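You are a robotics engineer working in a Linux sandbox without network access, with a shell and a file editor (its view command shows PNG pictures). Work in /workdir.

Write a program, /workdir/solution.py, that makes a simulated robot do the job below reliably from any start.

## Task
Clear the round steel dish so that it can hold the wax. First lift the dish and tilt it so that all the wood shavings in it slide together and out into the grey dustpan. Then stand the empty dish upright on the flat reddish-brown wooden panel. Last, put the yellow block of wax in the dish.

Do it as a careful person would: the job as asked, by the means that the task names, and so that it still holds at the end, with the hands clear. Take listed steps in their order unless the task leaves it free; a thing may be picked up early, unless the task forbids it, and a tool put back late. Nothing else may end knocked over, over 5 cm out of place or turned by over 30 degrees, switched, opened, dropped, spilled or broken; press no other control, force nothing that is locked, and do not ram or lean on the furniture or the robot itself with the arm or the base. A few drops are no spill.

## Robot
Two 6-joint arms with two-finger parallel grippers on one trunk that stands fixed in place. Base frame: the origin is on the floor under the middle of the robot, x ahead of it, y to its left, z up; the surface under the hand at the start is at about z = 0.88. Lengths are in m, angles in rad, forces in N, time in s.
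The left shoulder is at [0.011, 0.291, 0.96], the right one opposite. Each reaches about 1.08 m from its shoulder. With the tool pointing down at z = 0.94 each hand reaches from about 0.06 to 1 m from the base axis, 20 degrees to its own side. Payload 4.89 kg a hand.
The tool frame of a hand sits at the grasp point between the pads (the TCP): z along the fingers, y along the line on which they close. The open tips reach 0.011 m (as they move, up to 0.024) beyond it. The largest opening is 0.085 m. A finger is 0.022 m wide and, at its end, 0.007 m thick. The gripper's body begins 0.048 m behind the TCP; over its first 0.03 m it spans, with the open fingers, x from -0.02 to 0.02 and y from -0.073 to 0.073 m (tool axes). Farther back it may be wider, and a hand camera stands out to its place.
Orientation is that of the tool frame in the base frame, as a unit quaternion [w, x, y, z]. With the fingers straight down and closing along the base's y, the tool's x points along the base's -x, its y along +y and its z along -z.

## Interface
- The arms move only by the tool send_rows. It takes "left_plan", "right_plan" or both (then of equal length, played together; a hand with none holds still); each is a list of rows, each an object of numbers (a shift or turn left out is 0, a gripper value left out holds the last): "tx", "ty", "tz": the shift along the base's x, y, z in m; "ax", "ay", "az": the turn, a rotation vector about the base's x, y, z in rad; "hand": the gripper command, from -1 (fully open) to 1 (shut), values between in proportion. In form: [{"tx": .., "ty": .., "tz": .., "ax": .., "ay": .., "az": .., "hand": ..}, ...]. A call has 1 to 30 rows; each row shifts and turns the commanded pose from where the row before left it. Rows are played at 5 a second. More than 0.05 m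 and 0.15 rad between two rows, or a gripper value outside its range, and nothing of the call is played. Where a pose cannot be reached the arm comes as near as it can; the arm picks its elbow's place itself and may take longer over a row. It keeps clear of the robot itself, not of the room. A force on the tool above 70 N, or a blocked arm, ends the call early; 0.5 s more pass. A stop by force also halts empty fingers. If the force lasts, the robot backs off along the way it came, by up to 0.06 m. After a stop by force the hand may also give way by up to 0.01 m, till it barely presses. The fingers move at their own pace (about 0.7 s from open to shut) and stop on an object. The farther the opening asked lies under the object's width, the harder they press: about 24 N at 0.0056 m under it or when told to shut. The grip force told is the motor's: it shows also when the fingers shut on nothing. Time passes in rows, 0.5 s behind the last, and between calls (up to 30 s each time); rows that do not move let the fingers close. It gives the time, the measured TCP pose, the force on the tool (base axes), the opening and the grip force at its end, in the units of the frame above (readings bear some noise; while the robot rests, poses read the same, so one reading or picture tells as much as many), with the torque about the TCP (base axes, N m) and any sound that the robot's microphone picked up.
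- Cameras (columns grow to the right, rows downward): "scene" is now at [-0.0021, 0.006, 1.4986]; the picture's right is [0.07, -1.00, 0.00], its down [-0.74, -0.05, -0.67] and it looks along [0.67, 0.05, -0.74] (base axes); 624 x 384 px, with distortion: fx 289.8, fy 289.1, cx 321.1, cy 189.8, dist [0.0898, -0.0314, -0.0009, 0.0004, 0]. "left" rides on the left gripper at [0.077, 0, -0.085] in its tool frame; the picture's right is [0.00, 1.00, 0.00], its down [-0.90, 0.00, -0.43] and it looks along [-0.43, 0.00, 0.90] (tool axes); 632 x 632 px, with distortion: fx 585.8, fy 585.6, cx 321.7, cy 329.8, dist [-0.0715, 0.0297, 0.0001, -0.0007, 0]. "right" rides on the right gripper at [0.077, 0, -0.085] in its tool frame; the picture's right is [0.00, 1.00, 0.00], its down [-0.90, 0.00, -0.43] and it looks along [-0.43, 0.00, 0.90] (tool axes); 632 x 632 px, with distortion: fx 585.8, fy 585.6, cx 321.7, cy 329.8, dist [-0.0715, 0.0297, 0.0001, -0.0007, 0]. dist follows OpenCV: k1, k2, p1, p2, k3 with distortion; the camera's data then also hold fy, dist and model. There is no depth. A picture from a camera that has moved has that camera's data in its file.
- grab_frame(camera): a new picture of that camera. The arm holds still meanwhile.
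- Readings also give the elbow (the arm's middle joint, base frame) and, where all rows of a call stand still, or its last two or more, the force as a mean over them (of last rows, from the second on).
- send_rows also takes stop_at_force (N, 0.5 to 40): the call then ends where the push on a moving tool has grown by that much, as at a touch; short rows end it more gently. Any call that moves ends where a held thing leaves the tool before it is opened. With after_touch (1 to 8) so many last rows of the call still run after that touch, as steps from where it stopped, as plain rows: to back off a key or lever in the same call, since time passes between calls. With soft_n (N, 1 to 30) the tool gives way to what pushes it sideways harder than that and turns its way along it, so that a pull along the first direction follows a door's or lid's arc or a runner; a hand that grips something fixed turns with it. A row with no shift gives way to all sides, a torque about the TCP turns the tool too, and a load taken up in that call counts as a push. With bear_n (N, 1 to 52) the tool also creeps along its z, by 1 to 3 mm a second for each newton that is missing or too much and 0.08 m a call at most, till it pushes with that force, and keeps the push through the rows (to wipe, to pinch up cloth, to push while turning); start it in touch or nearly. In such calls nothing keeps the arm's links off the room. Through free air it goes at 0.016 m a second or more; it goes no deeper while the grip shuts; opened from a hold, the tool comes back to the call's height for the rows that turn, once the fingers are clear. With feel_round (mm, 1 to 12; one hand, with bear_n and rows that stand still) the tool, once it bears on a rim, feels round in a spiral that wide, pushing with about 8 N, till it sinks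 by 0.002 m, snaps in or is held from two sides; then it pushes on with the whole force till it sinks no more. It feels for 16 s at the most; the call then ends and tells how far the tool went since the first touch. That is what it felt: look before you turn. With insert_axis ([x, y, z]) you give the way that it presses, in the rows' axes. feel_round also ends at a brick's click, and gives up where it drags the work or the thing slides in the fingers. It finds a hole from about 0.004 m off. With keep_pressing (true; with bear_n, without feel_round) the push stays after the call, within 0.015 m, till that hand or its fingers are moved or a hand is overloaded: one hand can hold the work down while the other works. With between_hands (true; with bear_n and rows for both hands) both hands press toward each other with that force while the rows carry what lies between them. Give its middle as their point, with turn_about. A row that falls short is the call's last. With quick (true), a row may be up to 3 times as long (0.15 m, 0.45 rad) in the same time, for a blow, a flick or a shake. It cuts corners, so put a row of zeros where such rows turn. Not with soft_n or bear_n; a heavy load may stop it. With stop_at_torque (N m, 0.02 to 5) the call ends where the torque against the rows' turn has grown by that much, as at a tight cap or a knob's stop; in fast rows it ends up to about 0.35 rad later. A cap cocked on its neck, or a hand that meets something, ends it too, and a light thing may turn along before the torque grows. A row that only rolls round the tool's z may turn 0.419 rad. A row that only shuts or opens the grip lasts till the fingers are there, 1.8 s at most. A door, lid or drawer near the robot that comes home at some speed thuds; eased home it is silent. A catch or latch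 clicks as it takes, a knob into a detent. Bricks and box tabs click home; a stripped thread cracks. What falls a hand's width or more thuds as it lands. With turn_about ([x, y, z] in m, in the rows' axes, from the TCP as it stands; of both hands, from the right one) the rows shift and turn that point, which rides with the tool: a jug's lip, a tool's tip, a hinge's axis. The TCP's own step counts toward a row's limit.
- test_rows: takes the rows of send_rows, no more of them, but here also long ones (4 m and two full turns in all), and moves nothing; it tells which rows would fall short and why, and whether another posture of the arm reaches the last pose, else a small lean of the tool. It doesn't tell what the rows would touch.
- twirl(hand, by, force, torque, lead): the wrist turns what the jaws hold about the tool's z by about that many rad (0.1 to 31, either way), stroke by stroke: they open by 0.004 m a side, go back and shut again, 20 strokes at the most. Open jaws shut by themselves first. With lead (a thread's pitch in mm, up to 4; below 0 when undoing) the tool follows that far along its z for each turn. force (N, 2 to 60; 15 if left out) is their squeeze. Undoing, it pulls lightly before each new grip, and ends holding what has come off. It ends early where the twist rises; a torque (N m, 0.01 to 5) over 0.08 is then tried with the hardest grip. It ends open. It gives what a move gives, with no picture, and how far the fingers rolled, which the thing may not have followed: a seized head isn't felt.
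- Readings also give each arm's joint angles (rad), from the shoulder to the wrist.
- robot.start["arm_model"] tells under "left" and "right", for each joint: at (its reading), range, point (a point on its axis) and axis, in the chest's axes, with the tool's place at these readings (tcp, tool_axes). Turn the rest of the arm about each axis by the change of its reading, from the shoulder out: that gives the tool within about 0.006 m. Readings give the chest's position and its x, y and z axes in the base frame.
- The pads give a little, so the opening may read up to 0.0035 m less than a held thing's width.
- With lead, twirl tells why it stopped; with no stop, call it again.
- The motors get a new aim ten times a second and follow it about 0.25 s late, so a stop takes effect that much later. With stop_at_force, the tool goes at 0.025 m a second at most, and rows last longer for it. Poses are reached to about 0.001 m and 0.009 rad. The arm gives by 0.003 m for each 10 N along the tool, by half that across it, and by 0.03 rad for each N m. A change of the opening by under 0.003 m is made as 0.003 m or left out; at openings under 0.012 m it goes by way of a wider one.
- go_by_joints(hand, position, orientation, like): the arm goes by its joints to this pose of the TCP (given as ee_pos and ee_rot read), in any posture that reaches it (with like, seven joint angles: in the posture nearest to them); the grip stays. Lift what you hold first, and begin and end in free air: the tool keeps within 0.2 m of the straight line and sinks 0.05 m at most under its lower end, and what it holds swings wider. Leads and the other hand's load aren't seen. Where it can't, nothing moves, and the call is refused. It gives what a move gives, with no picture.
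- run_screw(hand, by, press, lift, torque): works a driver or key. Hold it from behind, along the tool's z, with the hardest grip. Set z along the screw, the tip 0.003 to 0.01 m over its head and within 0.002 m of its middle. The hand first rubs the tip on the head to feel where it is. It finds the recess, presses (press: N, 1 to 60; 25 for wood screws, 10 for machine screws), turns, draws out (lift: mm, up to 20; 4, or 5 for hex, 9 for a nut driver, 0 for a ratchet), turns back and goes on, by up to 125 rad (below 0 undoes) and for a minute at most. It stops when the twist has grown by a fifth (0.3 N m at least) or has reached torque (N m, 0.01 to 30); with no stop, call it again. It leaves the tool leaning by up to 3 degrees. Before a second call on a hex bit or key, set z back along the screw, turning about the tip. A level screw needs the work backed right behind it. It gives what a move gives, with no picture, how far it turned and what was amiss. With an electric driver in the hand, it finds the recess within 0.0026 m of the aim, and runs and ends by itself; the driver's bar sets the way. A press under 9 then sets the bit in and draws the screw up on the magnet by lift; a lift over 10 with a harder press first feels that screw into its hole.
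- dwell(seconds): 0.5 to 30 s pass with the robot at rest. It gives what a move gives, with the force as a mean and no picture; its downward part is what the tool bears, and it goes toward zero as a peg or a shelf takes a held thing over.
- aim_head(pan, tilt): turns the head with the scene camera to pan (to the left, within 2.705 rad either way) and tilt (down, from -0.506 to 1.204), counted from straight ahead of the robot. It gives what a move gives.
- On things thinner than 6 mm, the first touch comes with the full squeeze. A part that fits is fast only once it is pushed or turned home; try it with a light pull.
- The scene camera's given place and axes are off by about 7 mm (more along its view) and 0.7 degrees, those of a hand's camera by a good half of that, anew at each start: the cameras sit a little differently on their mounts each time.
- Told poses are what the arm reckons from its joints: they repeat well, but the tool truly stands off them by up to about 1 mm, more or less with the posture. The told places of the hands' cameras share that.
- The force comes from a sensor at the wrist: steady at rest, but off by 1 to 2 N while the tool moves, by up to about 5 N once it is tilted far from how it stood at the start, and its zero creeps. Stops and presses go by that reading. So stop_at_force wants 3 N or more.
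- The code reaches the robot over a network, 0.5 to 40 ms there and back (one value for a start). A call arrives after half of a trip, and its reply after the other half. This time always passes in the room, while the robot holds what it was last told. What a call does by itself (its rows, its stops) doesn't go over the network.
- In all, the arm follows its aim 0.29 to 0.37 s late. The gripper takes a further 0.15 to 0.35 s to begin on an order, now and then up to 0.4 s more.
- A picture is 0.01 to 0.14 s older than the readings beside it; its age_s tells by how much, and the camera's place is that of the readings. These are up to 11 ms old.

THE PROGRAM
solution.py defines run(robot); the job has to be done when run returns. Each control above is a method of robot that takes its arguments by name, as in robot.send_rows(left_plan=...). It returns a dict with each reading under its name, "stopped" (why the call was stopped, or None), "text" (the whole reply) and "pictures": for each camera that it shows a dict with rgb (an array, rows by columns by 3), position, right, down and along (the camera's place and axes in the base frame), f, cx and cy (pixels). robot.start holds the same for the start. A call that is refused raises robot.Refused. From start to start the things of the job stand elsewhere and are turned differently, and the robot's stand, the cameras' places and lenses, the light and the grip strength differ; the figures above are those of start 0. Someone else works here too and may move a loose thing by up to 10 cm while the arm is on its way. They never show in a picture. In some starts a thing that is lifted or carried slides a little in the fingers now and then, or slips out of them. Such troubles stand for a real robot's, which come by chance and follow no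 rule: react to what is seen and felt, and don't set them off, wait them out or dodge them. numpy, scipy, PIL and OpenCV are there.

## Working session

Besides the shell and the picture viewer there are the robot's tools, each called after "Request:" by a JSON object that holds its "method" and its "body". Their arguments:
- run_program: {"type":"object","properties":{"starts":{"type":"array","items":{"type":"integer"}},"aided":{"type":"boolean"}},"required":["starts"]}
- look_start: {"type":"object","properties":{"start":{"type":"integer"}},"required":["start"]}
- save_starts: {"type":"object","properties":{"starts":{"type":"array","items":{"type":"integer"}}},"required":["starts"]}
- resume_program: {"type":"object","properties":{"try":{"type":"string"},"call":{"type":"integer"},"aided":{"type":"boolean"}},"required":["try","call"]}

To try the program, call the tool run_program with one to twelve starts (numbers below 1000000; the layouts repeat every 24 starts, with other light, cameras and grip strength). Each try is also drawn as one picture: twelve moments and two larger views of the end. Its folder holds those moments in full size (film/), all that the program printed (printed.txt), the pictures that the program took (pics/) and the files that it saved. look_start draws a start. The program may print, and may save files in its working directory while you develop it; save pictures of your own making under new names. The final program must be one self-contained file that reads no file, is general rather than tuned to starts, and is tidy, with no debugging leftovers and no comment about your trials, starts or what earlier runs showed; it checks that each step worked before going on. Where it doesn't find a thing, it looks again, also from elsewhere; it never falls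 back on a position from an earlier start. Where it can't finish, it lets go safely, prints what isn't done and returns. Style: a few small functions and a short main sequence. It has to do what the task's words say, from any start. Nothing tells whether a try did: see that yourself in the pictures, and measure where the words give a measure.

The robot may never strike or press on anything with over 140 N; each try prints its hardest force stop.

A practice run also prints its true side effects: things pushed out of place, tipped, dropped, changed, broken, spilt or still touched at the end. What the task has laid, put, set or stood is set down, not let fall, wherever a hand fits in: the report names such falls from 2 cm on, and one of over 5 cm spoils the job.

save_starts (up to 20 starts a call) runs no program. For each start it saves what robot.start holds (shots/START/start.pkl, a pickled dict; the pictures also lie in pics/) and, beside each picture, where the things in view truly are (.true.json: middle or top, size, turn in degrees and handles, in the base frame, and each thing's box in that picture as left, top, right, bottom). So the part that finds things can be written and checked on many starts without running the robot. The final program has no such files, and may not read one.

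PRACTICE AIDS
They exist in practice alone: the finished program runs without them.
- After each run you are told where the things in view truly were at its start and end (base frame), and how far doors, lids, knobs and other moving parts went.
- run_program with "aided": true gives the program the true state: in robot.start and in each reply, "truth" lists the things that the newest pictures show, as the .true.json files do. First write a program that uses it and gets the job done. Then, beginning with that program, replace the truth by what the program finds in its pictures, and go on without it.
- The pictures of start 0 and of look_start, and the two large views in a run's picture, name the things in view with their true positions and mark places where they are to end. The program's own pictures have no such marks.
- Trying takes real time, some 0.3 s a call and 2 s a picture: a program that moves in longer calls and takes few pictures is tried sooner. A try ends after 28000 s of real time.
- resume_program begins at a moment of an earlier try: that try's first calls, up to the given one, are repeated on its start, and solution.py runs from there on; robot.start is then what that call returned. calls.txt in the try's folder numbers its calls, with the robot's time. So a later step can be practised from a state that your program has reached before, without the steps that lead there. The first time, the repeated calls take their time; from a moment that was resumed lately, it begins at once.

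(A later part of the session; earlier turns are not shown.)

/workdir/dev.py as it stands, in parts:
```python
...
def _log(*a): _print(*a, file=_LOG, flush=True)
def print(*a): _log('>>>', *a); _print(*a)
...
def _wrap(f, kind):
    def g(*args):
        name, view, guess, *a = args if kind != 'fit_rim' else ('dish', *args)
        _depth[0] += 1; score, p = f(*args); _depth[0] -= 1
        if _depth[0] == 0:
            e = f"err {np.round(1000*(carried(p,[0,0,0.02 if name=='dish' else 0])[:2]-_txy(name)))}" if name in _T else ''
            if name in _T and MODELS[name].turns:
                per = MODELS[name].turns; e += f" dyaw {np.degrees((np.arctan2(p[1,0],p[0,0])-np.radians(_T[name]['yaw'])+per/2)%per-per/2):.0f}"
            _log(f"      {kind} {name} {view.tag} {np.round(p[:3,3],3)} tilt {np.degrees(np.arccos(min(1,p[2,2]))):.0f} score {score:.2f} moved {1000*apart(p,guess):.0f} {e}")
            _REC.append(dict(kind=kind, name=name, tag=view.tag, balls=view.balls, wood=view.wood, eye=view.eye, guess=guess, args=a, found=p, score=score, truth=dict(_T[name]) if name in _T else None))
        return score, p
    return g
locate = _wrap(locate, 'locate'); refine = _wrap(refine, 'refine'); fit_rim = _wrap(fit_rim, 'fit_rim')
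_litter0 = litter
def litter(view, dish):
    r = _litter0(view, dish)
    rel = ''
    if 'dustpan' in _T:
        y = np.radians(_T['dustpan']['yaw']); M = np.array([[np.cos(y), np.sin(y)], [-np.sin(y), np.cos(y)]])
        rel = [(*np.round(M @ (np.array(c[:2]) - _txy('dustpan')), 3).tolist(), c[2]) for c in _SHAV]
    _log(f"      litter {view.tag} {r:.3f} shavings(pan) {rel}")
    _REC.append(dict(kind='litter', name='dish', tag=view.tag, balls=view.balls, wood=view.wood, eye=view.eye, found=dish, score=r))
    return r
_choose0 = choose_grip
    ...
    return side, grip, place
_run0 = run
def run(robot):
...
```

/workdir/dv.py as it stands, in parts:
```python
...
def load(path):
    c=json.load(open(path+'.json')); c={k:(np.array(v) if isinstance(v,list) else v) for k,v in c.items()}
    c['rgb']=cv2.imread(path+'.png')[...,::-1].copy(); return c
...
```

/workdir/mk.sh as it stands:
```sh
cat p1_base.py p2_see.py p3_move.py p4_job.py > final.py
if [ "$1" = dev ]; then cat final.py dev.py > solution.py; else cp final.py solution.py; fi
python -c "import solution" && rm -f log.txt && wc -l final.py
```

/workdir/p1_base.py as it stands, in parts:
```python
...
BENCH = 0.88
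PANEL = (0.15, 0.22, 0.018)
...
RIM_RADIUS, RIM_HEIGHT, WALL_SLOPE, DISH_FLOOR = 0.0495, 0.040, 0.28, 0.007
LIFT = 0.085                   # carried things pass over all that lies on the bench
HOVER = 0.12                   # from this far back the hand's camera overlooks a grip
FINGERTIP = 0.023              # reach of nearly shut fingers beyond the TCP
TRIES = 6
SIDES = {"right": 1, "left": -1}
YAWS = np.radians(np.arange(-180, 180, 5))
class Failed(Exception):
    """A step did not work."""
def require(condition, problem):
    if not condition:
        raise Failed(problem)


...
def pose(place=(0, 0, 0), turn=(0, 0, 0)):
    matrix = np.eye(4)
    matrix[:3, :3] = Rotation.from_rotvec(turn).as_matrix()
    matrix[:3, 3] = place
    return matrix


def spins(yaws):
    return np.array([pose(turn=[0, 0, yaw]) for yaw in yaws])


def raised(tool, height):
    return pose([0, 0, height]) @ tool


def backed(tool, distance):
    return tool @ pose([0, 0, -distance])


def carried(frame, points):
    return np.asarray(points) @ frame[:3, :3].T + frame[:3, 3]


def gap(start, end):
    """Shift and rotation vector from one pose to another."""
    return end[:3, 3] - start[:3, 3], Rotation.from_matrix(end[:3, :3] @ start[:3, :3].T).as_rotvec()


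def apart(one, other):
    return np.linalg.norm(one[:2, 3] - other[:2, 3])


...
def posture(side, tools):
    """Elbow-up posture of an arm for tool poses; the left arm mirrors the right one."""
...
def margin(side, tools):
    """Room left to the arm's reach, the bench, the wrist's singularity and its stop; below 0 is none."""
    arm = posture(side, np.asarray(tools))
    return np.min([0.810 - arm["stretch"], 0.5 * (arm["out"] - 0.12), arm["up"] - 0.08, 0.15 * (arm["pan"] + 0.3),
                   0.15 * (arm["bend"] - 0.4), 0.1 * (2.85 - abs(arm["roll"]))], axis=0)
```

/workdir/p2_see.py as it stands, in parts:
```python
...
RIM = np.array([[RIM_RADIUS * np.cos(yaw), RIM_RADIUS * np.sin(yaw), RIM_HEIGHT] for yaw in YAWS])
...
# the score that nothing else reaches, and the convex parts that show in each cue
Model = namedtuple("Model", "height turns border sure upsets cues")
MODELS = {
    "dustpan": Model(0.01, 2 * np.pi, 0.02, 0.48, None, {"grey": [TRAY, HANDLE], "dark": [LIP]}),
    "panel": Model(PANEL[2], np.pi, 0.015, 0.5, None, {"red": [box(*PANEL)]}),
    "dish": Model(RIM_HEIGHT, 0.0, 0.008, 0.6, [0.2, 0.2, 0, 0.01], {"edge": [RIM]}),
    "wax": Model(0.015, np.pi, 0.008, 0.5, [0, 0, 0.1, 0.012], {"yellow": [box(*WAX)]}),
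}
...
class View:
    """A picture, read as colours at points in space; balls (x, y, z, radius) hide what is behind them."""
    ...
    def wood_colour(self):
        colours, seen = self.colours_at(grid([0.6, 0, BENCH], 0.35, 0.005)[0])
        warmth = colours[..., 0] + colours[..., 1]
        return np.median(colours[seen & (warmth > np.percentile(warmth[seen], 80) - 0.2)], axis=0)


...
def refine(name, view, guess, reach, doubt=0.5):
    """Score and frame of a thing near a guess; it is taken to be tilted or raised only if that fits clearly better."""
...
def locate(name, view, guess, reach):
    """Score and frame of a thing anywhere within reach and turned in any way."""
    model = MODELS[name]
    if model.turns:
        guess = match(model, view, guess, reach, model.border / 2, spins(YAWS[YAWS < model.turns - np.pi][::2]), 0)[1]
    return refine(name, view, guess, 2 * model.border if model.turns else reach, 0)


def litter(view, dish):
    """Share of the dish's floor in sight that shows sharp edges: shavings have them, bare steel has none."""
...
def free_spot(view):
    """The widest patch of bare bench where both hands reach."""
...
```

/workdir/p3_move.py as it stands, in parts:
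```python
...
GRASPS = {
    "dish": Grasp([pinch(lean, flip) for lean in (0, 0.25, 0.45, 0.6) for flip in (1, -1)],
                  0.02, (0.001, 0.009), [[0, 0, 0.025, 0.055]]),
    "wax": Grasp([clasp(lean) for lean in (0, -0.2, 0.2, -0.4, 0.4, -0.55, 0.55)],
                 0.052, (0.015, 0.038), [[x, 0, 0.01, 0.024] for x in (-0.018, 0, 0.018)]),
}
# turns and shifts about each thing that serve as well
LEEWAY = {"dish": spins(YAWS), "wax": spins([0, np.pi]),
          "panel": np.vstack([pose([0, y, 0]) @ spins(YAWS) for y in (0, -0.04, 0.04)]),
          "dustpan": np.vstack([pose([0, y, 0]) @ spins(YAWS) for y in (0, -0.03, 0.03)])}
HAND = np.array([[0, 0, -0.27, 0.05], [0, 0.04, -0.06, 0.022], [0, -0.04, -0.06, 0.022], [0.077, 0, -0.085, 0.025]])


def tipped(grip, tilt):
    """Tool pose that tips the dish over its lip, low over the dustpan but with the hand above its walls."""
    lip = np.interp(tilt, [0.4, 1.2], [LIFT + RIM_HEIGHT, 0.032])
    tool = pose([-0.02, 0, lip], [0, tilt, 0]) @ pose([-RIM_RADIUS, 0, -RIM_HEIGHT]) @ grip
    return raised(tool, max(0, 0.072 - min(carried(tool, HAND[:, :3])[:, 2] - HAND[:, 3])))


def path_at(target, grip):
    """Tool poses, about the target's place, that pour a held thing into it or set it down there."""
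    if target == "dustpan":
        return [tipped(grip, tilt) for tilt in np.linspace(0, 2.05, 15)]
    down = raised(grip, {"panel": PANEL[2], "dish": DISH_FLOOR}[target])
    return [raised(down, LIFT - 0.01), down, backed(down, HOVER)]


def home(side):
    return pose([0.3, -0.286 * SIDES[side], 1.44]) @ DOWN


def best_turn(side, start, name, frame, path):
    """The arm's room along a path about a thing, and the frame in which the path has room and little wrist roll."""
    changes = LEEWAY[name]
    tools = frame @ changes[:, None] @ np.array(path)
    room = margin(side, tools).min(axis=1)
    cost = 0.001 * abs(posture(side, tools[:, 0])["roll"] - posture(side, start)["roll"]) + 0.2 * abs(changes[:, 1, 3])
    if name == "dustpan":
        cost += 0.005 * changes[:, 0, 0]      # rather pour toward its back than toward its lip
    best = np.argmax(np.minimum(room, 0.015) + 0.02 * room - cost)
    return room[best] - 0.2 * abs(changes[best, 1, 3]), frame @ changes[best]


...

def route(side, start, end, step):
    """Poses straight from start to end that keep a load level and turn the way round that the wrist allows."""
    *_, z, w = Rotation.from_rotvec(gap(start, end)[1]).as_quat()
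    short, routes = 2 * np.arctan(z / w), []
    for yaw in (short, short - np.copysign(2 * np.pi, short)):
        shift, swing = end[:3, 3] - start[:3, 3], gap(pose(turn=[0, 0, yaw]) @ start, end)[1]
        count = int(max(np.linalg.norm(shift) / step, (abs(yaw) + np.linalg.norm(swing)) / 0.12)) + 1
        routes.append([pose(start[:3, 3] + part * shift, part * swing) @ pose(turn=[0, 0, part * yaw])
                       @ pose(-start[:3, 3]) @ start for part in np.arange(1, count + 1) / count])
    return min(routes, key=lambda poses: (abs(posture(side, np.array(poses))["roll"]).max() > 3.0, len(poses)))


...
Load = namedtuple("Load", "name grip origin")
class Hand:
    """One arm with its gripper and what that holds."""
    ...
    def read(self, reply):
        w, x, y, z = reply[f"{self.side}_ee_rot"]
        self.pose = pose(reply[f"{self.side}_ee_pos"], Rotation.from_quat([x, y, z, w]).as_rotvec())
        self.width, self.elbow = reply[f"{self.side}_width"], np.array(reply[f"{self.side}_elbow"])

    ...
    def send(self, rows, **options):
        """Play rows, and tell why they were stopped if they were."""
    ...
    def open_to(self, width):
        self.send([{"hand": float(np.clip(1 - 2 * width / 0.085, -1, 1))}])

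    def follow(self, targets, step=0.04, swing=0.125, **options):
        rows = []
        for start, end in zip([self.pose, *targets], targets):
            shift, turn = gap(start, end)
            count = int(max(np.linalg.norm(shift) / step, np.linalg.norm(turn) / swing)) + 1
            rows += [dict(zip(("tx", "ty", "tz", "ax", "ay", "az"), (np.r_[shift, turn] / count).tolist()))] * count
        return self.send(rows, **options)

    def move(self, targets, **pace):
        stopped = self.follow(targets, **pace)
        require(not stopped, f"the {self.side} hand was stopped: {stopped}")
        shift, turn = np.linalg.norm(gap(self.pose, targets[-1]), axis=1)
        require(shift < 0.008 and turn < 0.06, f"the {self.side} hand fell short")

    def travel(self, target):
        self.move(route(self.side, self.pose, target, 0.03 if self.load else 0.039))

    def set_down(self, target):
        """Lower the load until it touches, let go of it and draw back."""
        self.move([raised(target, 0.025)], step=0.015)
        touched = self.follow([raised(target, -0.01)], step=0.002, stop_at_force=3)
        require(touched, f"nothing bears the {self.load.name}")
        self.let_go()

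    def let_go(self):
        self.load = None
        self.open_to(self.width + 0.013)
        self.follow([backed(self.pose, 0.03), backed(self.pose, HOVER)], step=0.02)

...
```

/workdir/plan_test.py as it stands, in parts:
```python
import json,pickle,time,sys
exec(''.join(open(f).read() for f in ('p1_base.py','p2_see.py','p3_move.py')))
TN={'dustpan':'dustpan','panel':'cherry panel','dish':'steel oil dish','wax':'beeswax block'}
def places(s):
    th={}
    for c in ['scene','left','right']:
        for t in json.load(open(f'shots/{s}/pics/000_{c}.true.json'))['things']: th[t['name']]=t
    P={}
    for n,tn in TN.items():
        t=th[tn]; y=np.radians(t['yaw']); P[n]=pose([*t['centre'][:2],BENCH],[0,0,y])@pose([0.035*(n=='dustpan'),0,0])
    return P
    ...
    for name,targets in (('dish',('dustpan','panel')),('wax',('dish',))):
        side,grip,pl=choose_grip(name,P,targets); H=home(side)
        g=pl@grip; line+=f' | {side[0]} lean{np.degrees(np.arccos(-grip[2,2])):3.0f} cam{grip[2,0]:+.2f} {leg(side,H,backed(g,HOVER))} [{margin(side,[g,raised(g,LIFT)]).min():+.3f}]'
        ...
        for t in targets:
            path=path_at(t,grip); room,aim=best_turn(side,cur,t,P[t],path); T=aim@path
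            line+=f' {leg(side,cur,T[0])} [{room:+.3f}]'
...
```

```bash
cd /workdir; python plan_test.py > /tmp/plan_old.txt; cp p3_move.py old_p3.py; cp p4_job.py old_p4.py
python - <<'E'
s=open('p3_move.py').read()
a=s.index('def best_turn('); b=s.index('def route(')
new='''def clearance(tools, obstacles):
    """How far the hand stays from some points, for each path of tool poses."""
    centres = np.einsum("...ij,kj->...ki", tools[..., :3, :3], HAND[:, :3]) + tools[..., None, :3, 3]
    distances = np.linalg.norm(centres[..., None, :] - np.reshape(obstacles, (-1, 3)), axis=-1) - HAND[:, 3:]
    return distances.min(axis=(1, 2, 3), initial=1)


def best_turn(side, start, name, frame, path, obstacles=()):
    """Cost, room and frame of the easiest way to lay a path about a thing: in reach, upright and clear."""
    changes = LEEWAY[name]
    tools = frame @ changes[:, None] @ np.array(path)
    room = margin(side, tools).min(axis=1)
    cost = (np.interp(room, [-1, 0, 0.015, 0.1], [4, 0.017, 0.002, 0])
            + 0.001 * abs(posture(side, tools[:, 0])["roll"] - posture(side, start)["roll"])
            + 0.006 * np.arccos(np.minimum(1, -tools[:, 0, 2, 2]))
            + 0.2 * abs(changes[:, 1, 3])
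            + 0.4 * np.maximum(0, 0.03 - clearance(tools, obstacles)))
    if name == "dustpan":
        cost += 0.005 * changes[:, 0, 0]      # rather pour toward its back than toward its lip
    best = np.argmin(cost)
    return cost[best], room[best], frame @ changes[best]


def choose_grip(name, targets, places, obstacles):
    """The hand, grip and turned frame that reach a thing and then its targets most easily."""
    plans = []
    for side, grip in product(SIDES, GRASPS[name].grips):
        path = [grip, backed(grip, HOVER), raised(grip, LIFT)]
        legs = [best_turn(side, home(side), name, places[name], path, obstacles)]
        legs += [best_turn(side, home(side), target, places[target], path_at(target, grip)) for target in targets]
        costs, rooms, frames = zip(*legs)
        plans.append(Plan(sum(costs), min(rooms), side, grip, frames[0]))
    return min(plans, key=lambda plan: plan.cost)


'''
s=s[:a]+new+s[b:]
a=s.index('# turns and shifts about'); b=s.index('def tipped(')
s=s[:a]+'''# turns and shifts about each thing that serve as well
LEEWAY = {"dish": spins(YAWS), "wax": spins([0, np.pi]), "bench": spins(YAWS),
          "panel": np.vstack([pose([0, y, 0]) @ spins(YAWS) for y in (0, -0.04, 0.04)]),
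          "dustpan": np.vstack([pose([0, y, 0]) @ spins(YAWS) for y in (0, -0.03, 0.03)])}
# balls (x, y, z, radius) that cover the fingertips, the knuckles, the camera and the wrist
HAND = np.array([[0, 0, 0.01, 0.017], [0, 0.04, -0.06, 0.022], [0, -0.04, -0.06, 0.022],
                 [0.077, 0, -0.085, 0.025], [0, 0, -0.27, 0.05]])
# the top edges of the dustpan's walls and handle
WALLS = np.vstack([np.linspace(start, end, 12) for start, end in (
    ([-0.075, -0.12, 0.06], [-0.075, 0.12, 0.06]), ([-0.075, 0, 0.06], [-0.2, 0, 0.06]),
    ([-0.05, -0.12, 0.06], [0.136, -0.12, 0.01]), ([-0.05, 0.12, 0.06], [0.136, 0.12, 0.01]))])
Plan = namedtuple("Plan", "cost room side grip frame")


'''+s[b:]
s=s.replace('{"panel": PANEL[2], "dish": DISH_FLOOR}[target]','{"bench": 0, "panel": PANEL[2], "dish": DISH_FLOOR}[target]')
open('p3_move.py','w').write(s)
s=open('plan_test.py').read()
s=s.replace("side,grip,pl=choose_grip(name,P,targets);","_,rm,side,grip,pl=choose_grip(name,targets,P,carried(P['dustpan'],WALLS));").replace("room,aim=best_turn","_,room,aim=best_turn")
open('plan_test.py','w').write(s)
E
python plan_test.py > /tmp/plan_new.txt; paste -d'\n' /tmp/plan_old.txt /tmp/plan_new.txt
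```

```text
 0 | l lean 30 cam+0.42 +0.020/29 [+0.017] +0.039/15 [+0.025] dir-140 lip0.089 +0.071/20 [+0.070] +0.010/22 | l lean  0 cam-0.00 +0.018/17 [+0.065] +0.036/12 [+0.018] +0.010/24 0.1s
 0 | l lean 30 cam+0.42 +0.020/29 [+0.017] +0.039/15 [+0.025] dir-140 lip0.089 +0.071/20 [+0.070] +0.010/22 | l lean  0 cam-0.00 +0.018/17 [+0.065] +0.036/12 [+0.018] +0.010/24 0.2s
 1 | r lean 16 cam-0.00 +0.020/21 [+0.028] +0.020/15 [+0.020] dir  85 lip0.090 +0.017/20 [+0.017] +0.010/25 | l lean 11 cam-0.20 +0.023/21 [+0.087] +0.044/ 8 [+0.044] +0.010/24 0.1s
 1 | r lean 16 cam-0.00 +0.023/22 [+0.076] +0.020/15 [+0.020] dir  85 lip0.090 +0.017/20 [+0.017] +0.010/25 | l lean 11 cam-0.20 +0.023/21 [+0.087] +0.044/ 8 [+0.044] +0.010/24 0.2s
 2 | r lean 16 cam-0.00 +0.022/23 [+0.075] +0.084/11 [+0.019] dir -55 lip0.090 +0.029/10 [+0.029] +0.010/24 | l lean 11 cam-0.20 +0.021/22 [+0.050] +0.015/ 8 [+0.015] +0.010/24 0.1s
 2 | r lean 21 cam+0.24 +0.022/24 [+0.042] +0.038/ 9 [+0.015] dir 100 lip0.080 +0.044/12 [+0.050] +0.010/24 | l lean 11 cam-0.20 +0.021/22 [+0.050] +0.015/ 8 [+0.015] +0.010/24 0.2s
 3 | l lean 30 cam+0.42 +0.021/27 [+0.018] +0.034/18 [+0.025] dir  25 lip0.089 +0.070/21 [+0.071] +0.010/23 | l lean 11 cam-0.20 +0.022/24 [+0.069] +0.057/ 6 [+0.057] +0.010/23 0.1s
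 3 | l lean 30 cam+0.42 +0.021/27 [+0.018] +0.034/18 [+0.025] dir  25 lip0.089 +0.070/21 [+0.071] +0.010/23 | l lean 11 cam-0.20 +0.022/24 [+0.069] +0.057/ 6 [+0.057] +0.010/23 0.2s
 4 | r lean 21 cam+0.24 +0.023/22 [+0.080] +0.080/17 [+0.018] dir -95 lip0.080 +0.016/19 [+0.016] +0.010/25 | l lean 11 cam-0.20 +0.023/23 [+0.070] +0.059/11 [+0.057] +0.010/23 0.1s
 4 | l lean 30 cam+0.42 +0.022/26 [+0.024] +0.046/13 [+0.018] dir-175 lip0.089 +0.041/16 [+0.030] +0.010/23 | l lean 11 cam-0.20 +0.023/23 [+0.070] +0.059/11 [+0.057] +0.010/23 0.2s
 5 | l lean 16 cam-0.00 +0.022/23 [+0.083] +0.085/18 [+0.019] dir -80 lip0.090 +0.070/20 [+0.070] +0.010/21 | l lean  0 cam-0.00 +0.023/22 [+0.090] +0.049/11 [+0.049] +0.010/22 0.1s
 5 | l lean 21 cam+0.24 +0.022/23 [+0.065] +0.067/14 [+0.029] dir 155 lip0.080 +0.026/15 [+0.016] +0.010/20 | l lean  0 cam-0.00 +0.023/22 [+0.090] +0.049/11 [+0.049] +0.010/22 0.2s
 6 | l lean 38 cam+0.54 +0.023/17 [+0.080] +0.059/11 [+0.012] dir 140 lip0.084 +0.063/18 [+0.061] +0.010/29 | l lean  0 cam-0.00 +0.015/16 [+0.090] +0.090/11 [+0.090] +0.010/22 0.2s
 6 | l lean 16 cam-0.00 +0.018/16 [+0.084] +0.084/ 7 [+0.005] dir 160 lip0.090 +0.084/20 [+0.084] +0.010/23 | l lean  0 cam-0.00 +0.015/16 [+0.090] +0.090/11 [+0.090] +0.010/22 0.2s
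 7 | r lean 16 cam-0.00 +0.023/23 [+0.067] +0.015/16 [+0.015] dir 120 lip0.090 +0.026/19 [+0.048] +0.010/24 | l lean 11 cam-0.20 +0.021/20 [+0.088] +0.041/ 7 [+0.041] +0.010/24 0.1s
 7 | r lean 16 cam-0.00 +0.017/23 [+0.024] +0.015/16 [+0.015] dir 120 lip0.090 +0.026/19 [+0.053] +0.010/24 | l lean 11 cam-0.20 +0.021/20 [+0.088] +0.041/ 7 [+0.041] +0.010/24 0.2s
 8 | r lean 38 cam+0.54 +0.023/23 [+0.059] +0.014/18 [+0.014] dir -70 lip0.084 +0.011/24 [+0.011] +0.010/32 | l lean  0 cam-0.00 +0.022/19 [+0.090] +0.045/ 9 [+0.045] +0.010/22 0.1s
 8 | r lean 38 cam+0.54 +0.023/23 [+0.059] +0.014/18 [+0.014] dir -70 lip0.084 +0.011/24 [+0.011] +0.010/32 | l lean  0 cam-0.00 +0.022/19 [+0.090] +0.045/ 9 [+0.045] +0.010/22 0.2s
 9 | r lean 16 cam-0.00 +0.021/24 [+0.038] +0.039/19 [+0.044] dir-140 lip0.090 +0.016/20 [+0.016] +0.010/25 | l lean 11 cam+0.20 +0.021/25 [+0.020] +0.024/ 7 [+0.029] +0.010/25 0.1s
 9 | r lean 16 cam-0.00 +0.022/23 [+0.077] +0.064/18 [+0.043] dir-150 lip0.090 +0.016/19 [+0.016] +0.010/25 | l lean 11 cam-0.20 +0.021/25 [+0.020] +0.025/ 7 [+0.034] +0.010/24 0.2s
10 | r lean 16 cam-0.00 +0.021/25 [+0.030] +0.032/14 [+0.017] dir  90 lip0.090 +0.040/14 [+0.064] +0.010/23 | l lean 11 cam-0.20 +0.021/21 [+0.048] +0.047/10 [+0.047] +0.010/23 0.1s
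10 | r lean 16 cam-0.00 +0.021/25 [+0.030] +0.032/14 [+0.017] dir  90 lip0.090 +0.040/14 [+0.069] +0.010/23 | l lean 11 cam-0.20 +0.021/21 [+0.048] +0.047/10 [+0.047] +0.010/23 0.2s
11 | r lean 21 cam+0.24 +0.022/24 [+0.061] +0.067/16 [+0.042] dir 165 lip0.080 +0.016/17 [+0.016] +0.010/25 | l lean 23 cam-0.39 +0.021/22 [+0.071] +0.049/ 6 [+0.049] +0.010/24 0.1s
11 | r lean 21 cam+0.24 +0.022/24 [+0.061] +0.067/16 [+0.042] dir 165 lip0.080 +0.016/17 [+0.016] +0.010/25 | l lean 23 cam-0.39 +0.021/22 [+0.071] +0.053/ 7 [+0.053] +0.010/24 0.2s
12 | r lean 16 cam-0.00 +0.023/22 [+0.084] +0.050/16 [+0.043] dir 170 lip0.090 +0.026/19 [+0.026] +0.010/24 | l lean 11 cam-0.20 +0.021/20 [+0.088] +0.055/ 6 [+0.055] +0.010/23 0.1s
12 | r lean 16 cam-0.00 +0.023/22 [+0.084] +0.050/16 [+0.043] dir 170 lip0.090 +0.030/19 [+0.030] +0.010/24 | l lean 11 cam-0.20 +0.021/20 [+0.088] +0.055/ 6 [+0.055] +0.010/23 0.2s
13 | r lean 16 cam-0.00 +0.022/24 [+0.060] +0.042/18 [+0.022] dir 175 lip0.090 +0.055/18 [+0.055] +0.010/23 | r lean 23 cam-0.39 +0.020/23 [+0.078] +0.046/16 [+0.046] +0.010/24 0.1s
13 | r lean 16 cam-0.00 +0.022/24 [+0.060] +0.034/18 [+0.027] dir-180 lip0.090 +0.048/18 [+0.060] +0.010/23 | r lean 23 cam-0.39 +0.020/23 [+0.078] +0.051/16 [+0.051] +0.010/24 0.2s
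14 | l lean 16 cam-0.00 +0.020/23 [+0.086] +0.085/11 [+0.020] dir -55 lip0.090 +0.066/24 [+0.066] +0.010/22 | l lean  0 cam-0.00 +0.021/24 [+0.034] +0.040/ 8 [+0.033] +0.010/23 0.1s
14 | l lean 21 cam+0.24 +0.022/23 [+0.080] +0.080/ 8 [+0.024] dir 170 lip0.080 +0.024/18 [+0.015] +0.010/22 | l lean  0 cam-0.00 +0.021/24 [+0.034] +0.040/ 8 [+0.033] +0.010/23 0.2s
15 | l lean 16 cam-0.00 +0.021/23 [+0.079] +0.085/13 [+0.019] dir -60 lip0.090 +0.082/19 [+0.082] +0.010/22 | l lean  0 cam-0.00 +0.023/23 [+0.081] +0.054/ 9 [+0.036] +0.010/23 0.1s
15 | l lean 21 cam+0.24 +0.022/23 [+0.082] +0.080/11 [+0.026] dir 170 lip0.080 +0.039/14 [+0.030] +0.010/22 | l lean  0 cam-0.00 +0.023/23 [+0.081] +0.054/ 9 [+0.036] +0.010/23 0.2s
16 | r lean 16 cam-0.00 +0.019/21 [+0.030] +0.024/17 [+0.024] dir-110 lip0.090 +0.031/14 [+0.089] +0.010/20 | l lean  0 cam-0.00 +0.020/24 [+0.033] +0.038/ 9 [+0.031] +0.010/23 0.1s
16 | r lean 16 cam-0.00 +0.023/21 [+0.079] +0.083/15 [+0.019] dir-150 lip0.090 +0.084/13 [+0.084] +0.010/21 | l lean  0 cam-0.00 +0.020/24 [+0.033] +0.038/ 9 [+0.031] +0.010/23 0.2s
17 | l lean 30 cam+0.42 +0.021/27 [+0.016] +0.032/14 [+0.018] dir  70 lip0.089 +0.063/21 [+0.063] +0.010/22 | l lean  0 cam-0.00 +0.023/24 [+0.046] +0.034/ 7 [+0.034] +0.010/23 0.1s
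17 | l lean 30 cam+0.42 +0.021/27 [+0.016] +0.032/14 [+0.018] dir  70 lip0.089 +0.063/21 [+0.063] +0.010/22 | l lean  0 cam-0.00 +0.023/24 [+0.046] +0.034/ 7 [+0.034] +0.010/23 0.2s
18 | r lean 38 cam+0.54 +0.022/26 [+0.059] +0.000/39 [+0.015] dir  90 lip0.084 +0.005/21 [-0.003] S +0.010/27 | l lean 11 cam-0.20 +0.022/24 [+0.053] +0.030/11 [+0.030] +0.010/25 0.1s
18 | l lean 38 cam+0.54 +0.020/28 [+0.021] +0.008/12 [+0.000] S dir 105 lip0.084 +0.021/24 [+0.059] +0.010/24 | l lean 11 cam-0.20 +0.022/24 [+0.053] +0.030/11 [+0.030] +0.010/25 0.2s
19 | r lean 16 cam-0.00 +0.021/24 [+0.037] +0.020/21 [+0.020] dir-110 lip0.090 +0.026/16 [+0.089] +0.010/22 | l lean 11 cam-0.20 +0.020/19 [+0.087] +0.069/ 7 [+0.069] +0.010/23 0.1s
19 | r lean 16 cam-0.00 +0.022/23 [+0.070] +0.075/19 [+0.018] dir-140 lip0.090 +0.084/14 [+0.087] +0.010/22 | l lean 11 cam-0.20 +0.020/19 [+0.087] +0.069/ 7 [+0.069] +0.010/23 0.2s
20 | l lean 21 cam+0.24 +0.022/23 [+0.081] +0.080/14 [+0.018] dir -55 lip0.080 +0.054/20 [+0.054] +0.010/22 | l lean  0 cam-0.00 +0.023/24 [+0.041] +0.030/13 [+0.030] +0.010/23 0.1s
20 | l lean 21 cam+0.24 +0.022/23 [+0.081] +0.080/14 [+0.018] dir -55 lip0.080 +0.054/20 [+0.054] +0.010/22 | l lean  0 cam-0.00 +0.023/24 [+0.041] +0.030/13 [+0.030] +0.010/23 0.2s
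21 | l lean 16 cam-0.00 +0.022/25 [+0.018] +0.036/19 [+0.018] dir 115 lip0.090 +0.084/23 [+0.080] +0.010/22 | l lean  0 cam-0.00 +0.024/23 [+0.044] +0.051/ 7 [+0.052] +0.010/22 0.1s
21 | r lean 16 cam-0.00 +0.021/22 [+0.044] +0.040/16 [+0.040] dir-170 lip0.090 +0.014/20 [+0.014] +0.010/25 | l lean  0 cam-0.00 +0.024/23 [+0.044] +0.051/ 7 [+0.052] +0.010/22 0.2s
22 | r lean 16 cam-0.00 +0.023/23 [+0.059] +0.023/16 [+0.023] dir  60 lip0.090 +0.029/19 [+0.029] +0.010/24 | l lean 11 cam-0.20 +0.021/20 [+0.088] +0.067/ 8 [+0.066] +0.010/23 0.1s
22 | r lean 16 cam-0.00 +0.023/23 [+0.059] +0.023/16 [+0.023] dir  60 lip0.090 +0.031/19 [+0.031] +0.010/24 | l lean 11 cam-0.20 +0.021/20 [+0.088] +0.067/ 8 [+0.066] +0.010/23 0.2s
23 | l lean 16 cam-0.00 +0.022/25 [+0.022] +0.043/17 [+0.051] dir-165 lip0.090 +0.071/23 [+0.069] +0.010/22 | l lean  0 cam-0.00 +0.022/21 [+0.090] +0.046/ 9 [+0.028] +0.010/23 0.1s
23 | l lean 16 cam-0.00 +0.022/25 [+0.027] +0.048/17 [+0.051] dir-165 lip0.090 +0.071/23 [+0.069] +0.010/22 | l lean  0 cam-0.00 +0.022/21 [+0.090] +0.046/ 9 [+0.028] +0.010/23 0.2s
```

```bash
cd /workdir; python - <<'E'
s=open('p3_move.py').read()
s=s.replace('[4, 0.017, 0.002, 0]','[4, 0.03, 0.002, 0]')
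a=s.index('    def set_down('); b=s.index('    def let_go(')
s=s[:a]+'''    def creep(self, targets):
        """Move gently; tells whether the hand got there without a touch."""
        self.follow(targets, step=0.005, stop_at_force=5)
        return np.linalg.norm(gap(self.pose, targets[-1])[0]) < 0.005

    def set_down(self, target):
        """Lower the load until it touches at about the right height, let go of it and draw back."""
        self.move([raised(target, 0.04)], step=0.015)
        touched = self.follow([raised(target, -0.01)], step=0.002, stop_at_force=3)
        require(touched and self.pose[2, 3] < target[2, 3] + 0.025, f"the {self.load.name} does not come to rest")
        self.let_go()

'''+s[b:]
open('p3_move.py','w').write(s)
s=open('p2_see.py').read()
s=s.replace('"height turns border sure upsets cues"','"height turns border sure faint upsets cues"')
s=s.replace('0.48, None,','0.48, 0.005, None,').replace('0.015, 0.5, None,','0.015, 0.5, 0.06, None,').replace('0.6, [0.2','0.6, 0.08, [0.2').replace('0.008, 0.5, [0, 0','0.008, 0.55, 0.1, [0, 0')
open('p2_see.py','w').write(s)
E
sed -i 's/^TRIES = 6/TRIES = 10/' p1_base.py
cat > p4_job.py <<'E'
# ---------------------------------------------------------------- the job

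class Workshop:
    """The robot at the bench, where it last saw each thing, and how far the job has come."""

    def __init__(self, robot):
        self.robot, self.places, self.bumps = robot, {}, []
        self.emptied = self.stood = False
        self.hands = {side: Hand(robot, side) for side in SIDES}
        self.wood = {camera: View(picture, self.balls()).wood_colour()
                     for camera, picture in robot.start["pictures"].items()}

    def balls(self, sought=None):
        return [ball for hand in self.hands.values() for ball in hand.balls(sought)]

    def park(self):
        for hand in self.hands.values():
            hand.park()

    def view(self, camera, sought=None):
        picture, hand = self.robot.grab_frame(camera=camera)["pictures"][camera], self.hands.get(camera)
        shift = hand.pose[:3, :3] @ hand.camera_shift if hand else 0
        return View(picture, self.balls(sought), self.wood[camera], shift)

    def lookouts(self):
        """Views of the bench, first from the head and the parked hands, then from the turned head."""
        self.park()
        yield [self.view(camera) for camera in ("scene", *SIDES)]
        for pan in (-0.5, 0.5, 0.0):
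            self.robot.aim_head(pan=pan, tilt=0.8)
            yield [self.view("scene")]

    def on_panel(self, frame, inset=0.0):
        x, y, _ = carried(np.linalg.inv(self.places["panel"]), frame[:3, 3])
        return abs(x) < PANEL[0] / 2 - inset and abs(y) < PANEL[1] / 2 - inset

    def sight(self, name, view):
        """Score and frame of a thing anywhere on the bench or on the panel."""
        score, frame = locate(name, view, pose([0.62, 0, BENCH]), 0.65)
        if name in GRASPS and "panel" in self.places and self.on_panel(frame):
            return locate(name, view, pose([*frame[:2, 3], BENCH + PANEL[2]]), 0.08)
        return score, frame

    def search(self, *names):
        """Find each thing from where it shows best."""
        missing = list(names)
        for views in self.lookouts():
            for name in list(missing):
                score, frame = max((self.sight(name, view) for view in views), key=lambda fit: fit[0])
                if score > MODELS[name].sure:
                    self.places[name] = frame
                    missing.remove(name)
            if not missing:
                return
        raise Failed(f"the {missing[0]} is nowhere to be seen")

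    def confirm(self, name, view, reach):
        """Find a thing again in a hand's view, close to where it was thought to be."""
        score, frame = refine(name, view, self.places[name], reach)
        require(score > MODELS[name].faint, f"the {name} is not where it should be")
        self.places[name] = frame

    def plan(self, name, *targets):
        return choose_grip(name, targets, self.places, [*carried(self.places["dustpan"], WALLS), *self.bumps])

    def hover(self, name, plan):
        """Bring the open hand over a thing and look at it from there."""
        hand, self.places[name] = self.hands[plan.side], plan.frame
        hand.open_to(GRASPS[name].opening)
        hand.travel(backed(plan.frame @ plan.grip, HOVER))
        self.confirm(name, self.view(hand.side), 0.06)
        return hand

    def approach(self, hand, name, tools):
        if not hand.creep(tools):
            self.bumps.append(carried(hand.pose, HAND[0, :3]))
            raise Failed(f"the fingers do not get round the {name}")

    def pick(self, name, plan):
        """Take hold of a thing, with a last look from close by, and lift it."""
        hand, (least, most) = self.hover(name, plan), GRASPS[name].widths
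        self.approach(hand, name, [backed(self.places[name] @ plan.grip, 0.035)])
        self.confirm(name, self.view(hand.side), 0.012)
        tool = self.places[name] @ plan.grip
        self.approach(hand, name, [backed(tool, 0.03), tool])
        hand.open_to(0)
        require(least < hand.width < most, f"the fingers missed the {name}")
        hand.load = Load(name, plan.grip, hand.pose)
        hand.move([raised(hand.pose, LIFT)], step=0.012)
        return hand

    def carry(self, hand, target):
        """Bring the load over a target and look at that once more; gives the tool's path there."""
        path, before = path_at(target, hand.load.grip), self.places[target]
        aim = best_turn(hand.side, hand.pose, target, before, path)[2]
        hand.travel(aim @ path[0])
        if target in MODELS:
            self.confirm(target, self.view(hand.side), 0.04)
        return list(pose(gap(before, self.places[target])[0]) @ aim @ path)

    def pour(self, hand):
        """Tip the held dish over the dustpan and right it again; once more if it does not look empty."""
        path = self.carry(hand, "dustpan")
        for _ in range(2):
            try:
                hand.move(path, swing=0.05)
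                hand.send([{}] * 4)
            finally:
                hand.move([raised(hand.pose, 0.015), path[0]])
            view, held = self.view(hand.side, "dish"), np.linalg.inv(hand.load.grip)
            if min(litter(view, backed(hand.pose, -slid) @ held) for slid in (0, 0.005, 0.01, 0.015)) < CLEAN:
                self.emptied = True
                return

    def deliver(self, name, target, by=()):
        """Set a thing down at its target, by way of the dustpan if asked; gives the hand's view of it there."""
        plan = self.plan(name, *by, target)
        if plan.room < 0.005:
            target, self.places["bench"] = "bench", free_spot(self.view("scene"))
            plan = self.plan(name, *by, target)
        hand = self.pick(name, plan)
        if by:
            self.pour(hand)
        tool = self.carry(hand, target)[1]
        hand.set_down(tool)
        require(target != "bench", f"the {name} has to change hands")
        self.places[name] = tool @ np.linalg.inv(plan.grip)
        return self.view(hand.side)

    def dish_stands(self):
        return self.on_panel(self.places["dish"], 0.03) and self.places["dish"][2, 2] > np.cos(0.15)

    def wax_in_dish(self, view):
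        self.confirm("dish", view, 0.04)
        self.confirm("wax", view, 0.03)
        return apart(self.places["wax"], self.places["dish"]) < 0.03


def clear_dish(shop):
    view = shop.deliver("dish", "panel", by=() if shop.emptied else ["dustpan"])
    shop.confirm("dish", view, 0.04)
    shop.emptied = litter(view, shop.places["dish"]) < CLEAN
    require(shop.emptied, "shavings are left in the dish")
    shop.stood = shop.dish_stands()
    require(shop.stood, "the dish does not stand well on the panel")


def put_wax(shop):
    shop.search("wax")
    if apart(shop.places["wax"], shop.places["dish"]) < 0.08:
        if shop.wax_in_dish(shop.view(shop.hover("wax", shop.plan("wax")).side)):
            return
        shop.park()
    require(shop.wax_in_dish(shop.deliver("wax", "dish")), "the wax is not in the dish")


def run(robot):
    shop = Workshop(robot)
    for _ in range(TRIES):
        try:
            shop.search("dustpan", "panel", "dish")
            if not (shop.stood and shop.on_panel(shop.places["dish"])):
                clear_dish(shop)
            put_wax(shop)
            shop.park()
            print("Done: the shavings are poured out, and the dish stands on the panel with the wax in it.")
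            return
        except (Failed, robot.Refused) as problem:
            print(f"Looking again: {problem}.")
    shop.park()
    steps = {"emptying the dish": shop.emptied, "standing it on the panel": shop.stood, "putting the wax in": False}
    print("Not done:", ", ".join(step for step, done in steps.items() if not done))
E
sed -i 's/^TRIES = 10/CLEAN = 0.04                   # less litter than this is an empty dish\nTRIES = 10/' p1_base.py
cat > t14.py <<'E'
from plan_test import *
DP=np.vstack([RIM,RIM*[0.78,0.78,0]])
for s in range(24):
    P=places(s); pl=choose_grip('dish',('dustpan','panel'),P,carried(P['dustpan'],WALLS))
    if pl.room<0.005:
        P['bench']=pose([0.65,0,BENCH]); pl=choose_grip('dish',('dustpan','bench'),P,carried(P['dustpan'],WALLS))
    path=path_at('dustpan',pl.grip); _,room,aim=best_turn(pl.side,raised(pl.frame@pl.grip,LIFT),'dustpan',P['dustpan'],path); T=aim@path
    a=raised(T[-1],0.015); sh,tu=gap(a,T[0])
    W=np.array([pose(a[:3,3]+f*sh,f*tu)@pose(-a[:3,3])@a for f in np.linspace(0,1,20)])
    walls=carried(P['dustpan'],WALLS)
    def dm(W):
        D=np.vstack([carried(w@np.linalg.inv(pl.grip),DP) for w in W]); return D[:,2].min()-BENCH, np.linalg.norm(D[:,None]-walls,axis=-1).min()
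    print(s,pl.side,'%.3f room %.3f back %.3f'%(pl.room,room,margin(pl.side,W).min()),'dish z/wall pour %.3f %.3f back %.3f %.3f'%(*dm(T),*dm(W)),'hand %.3f %.3f'%(clearance(T[None],walls)[0],clearance(W[None],walls)[0]))
E
python t14.py
```

```text
0 left 0.017 room 0.025 back 0.021 dish z/wall pour 0.030 0.049 back 0.067 0.062 hand 0.018 0.032
1 right 0.017 room 0.020 back 0.020 dish z/wall pour 0.030 0.026 back 0.060 0.035 hand 0.046 0.050
2 right 0.015 room 0.015 back 0.012 dish z/wall pour 0.030 0.033 back 0.060 0.040 hand 0.022 0.036
3 left 0.018 room 0.025 back 0.021 dish z/wall pour 0.030 0.004 back 0.067 0.023 hand 0.024 0.041
4 left 0.018 room 0.018 back 0.018 dish z/wall pour 0.030 0.075 back 0.067 0.079 hand 0.018 0.039
5 left 0.019 room 0.029 back 0.026 dish z/wall pour 0.030 0.060 back 0.060 0.070 hand 0.012 0.027
6 left 0.012 room 0.012 back 0.012 dish z/wall pour 0.030 0.049 back 0.067 0.062 hand 0.013 0.029
7 right 0.015 room 0.015 back 0.015 dish z/wall pour 0.030 0.039 back 0.060 0.049 hand 0.030 0.065
8 right 0.011 room 0.014 back 0.014 dish z/wall pour 0.030 0.014 back 0.067 0.029 hand 0.014 0.030
9 right 0.016 room 0.043 back 0.043 dish z/wall pour 0.030 0.056 back 0.060 0.066 hand 0.014 0.058
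10 right 0.017 room 0.017 back 0.018 dish z/wall pour 0.030 0.028 back 0.060 0.037 hand 0.044 0.052
11 right 0.016 room 0.042 back 0.039 dish z/wall pour 0.030 0.070 back 0.060 0.073 hand 0.013 0.028
12 right 0.030 room 0.043 back 0.043 dish z/wall pour 0.030 0.073 back 0.060 0.072 hand 0.012 0.057
13 right 0.027 room 0.027 back 0.027 dish z/wall pour 0.030 0.077 back 0.060 0.072 hand 0.012 0.057
14 left 0.015 room 0.024 back 0.025 dish z/wall pour 0.030 0.073 back 0.060 0.074 hand 0.012 0.028
15 left 0.026 room 0.026 back 0.023 dish z/wall pour 0.030 0.073 back 0.060 0.074 hand 0.012 0.028
16 right 0.019 room 0.019 back 0.019 dish z/wall pour 0.030 0.056 back 0.060 0.066 hand 0.014 0.058
17 left 0.016 room 0.018 back 0.018 dish z/wall pour 0.030 0.014 back 0.067 0.029 hand 0.013 0.028
18 right 0.018 room 0.018 back 0.016 dish z/wall pour 0.030 0.006 back 0.060 0.023 hand 0.042 0.042
19 right 0.018 room 0.018 back 0.018 dish z/wall pour 0.030 0.049 back 0.060 0.062 hand 0.018 0.059
20 left 0.018 room 0.018 back 0.015 dish z/wall pour 0.030 0.006 back 0.060 0.023 hand 0.046 0.046
21 right 0.014 room 0.040 back 0.040 dish z/wall pour 0.030 0.073 back 0.060 0.072 hand 0.012 0.057
22 right 0.023 room 0.023 back 0.023 dish z/wall pour 0.030 0.010 back 0.060 0.024 hand 0.044 0.044
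23 left 0.027 room 0.051 back 0.052 dish z/wall pour 0.030 0.070 back 0.060 0.071 hand 0.013 0.058
```

```bash
cd /workdir; sed -i 's/"dustpan": np.vstack(\[pose(\[0, y, 0\])/"dustpan": np.vstack([pose([0.012, y, 0])/' p3_move.py; python t14.py | awk '{print $1,$2,$3,$11,$12,$17}' | tr '\n' ';'; python - <<'E'
s=open('dev.py').read()
s=s.replace("name, view, guess, *a = args if kind != 'fit_rim' else ('dish', *args)","name, view, guess, *a = args")
s=s.replace("; fit_rim = _wrap(fit_rim, 'fit_rim')","")
a=s.index('def choose_grip'); b=s.index('_run0 = run')
s=s[:a]+'''def choose_grip(name, targets, places, obstacles):
    p = _choose0(name, targets, places, obstacles)
    _log(f"      GRIP {name} {p.side} lean {np.degrees(np.arccos(-p.grip[2,2])):.0f} room {p.room:+.3f} cam {p.grip[2,0]:+.2f} yaw {np.degrees(np.arctan2(p.frame[1,0],p.frame[0,0])):.0f} {targets}")
    return p
'''+s[b:]
s=s.replace('''    _log(f"      litter {view.tag} {r:.3f} shavings(pan) {rel}")''','''    _log(f"      litter {view.tag} {r:.3f} shavings(pan) {rel}")''')
open('dev.py','w').write(s)
E
sh mk.sh dev
```

```text
0 left 0.017 0.030 0.050 0.021;1 right 0.016 0.030 0.038 0.048;2 right 0.019 0.030 0.014 0.045;3 left 0.018 0.030 0.006 0.028;4 left 0.017 0.030 0.076 0.013;5 left 0.019 0.030 0.057 0.020;6 left 0.015 0.030 0.050 0.013;7 right 0.015 0.030 0.041 0.046;8 right 0.011 0.030 0.032 0.015;9 right 0.016 0.030 0.057 0.020;10 right 0.016 0.030 0.039 0.046;11 right 0.016 0.030 0.071 0.014;12 right 0.030 0.030 0.074 0.015;13 right 0.028 0.030 0.077 0.015;14 left 0.015 0.030 0.076 0.012;15 left 0.028 0.030 0.074 0.013;16 right 0.018 0.030 0.061 0.018;17 left 0.016 0.030 0.026 0.016;18 right 0.022 0.030 0.010 0.044;19 right 0.016 0.030 0.053 0.023;20 left 0.024 0.030 0.014 0.049;21 right 0.014 0.030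 0.074 0.015;22 right 0.019 0.030 0.018 0.045;23 left 0.027 0.030 0.074 0.015;672 final.py
```

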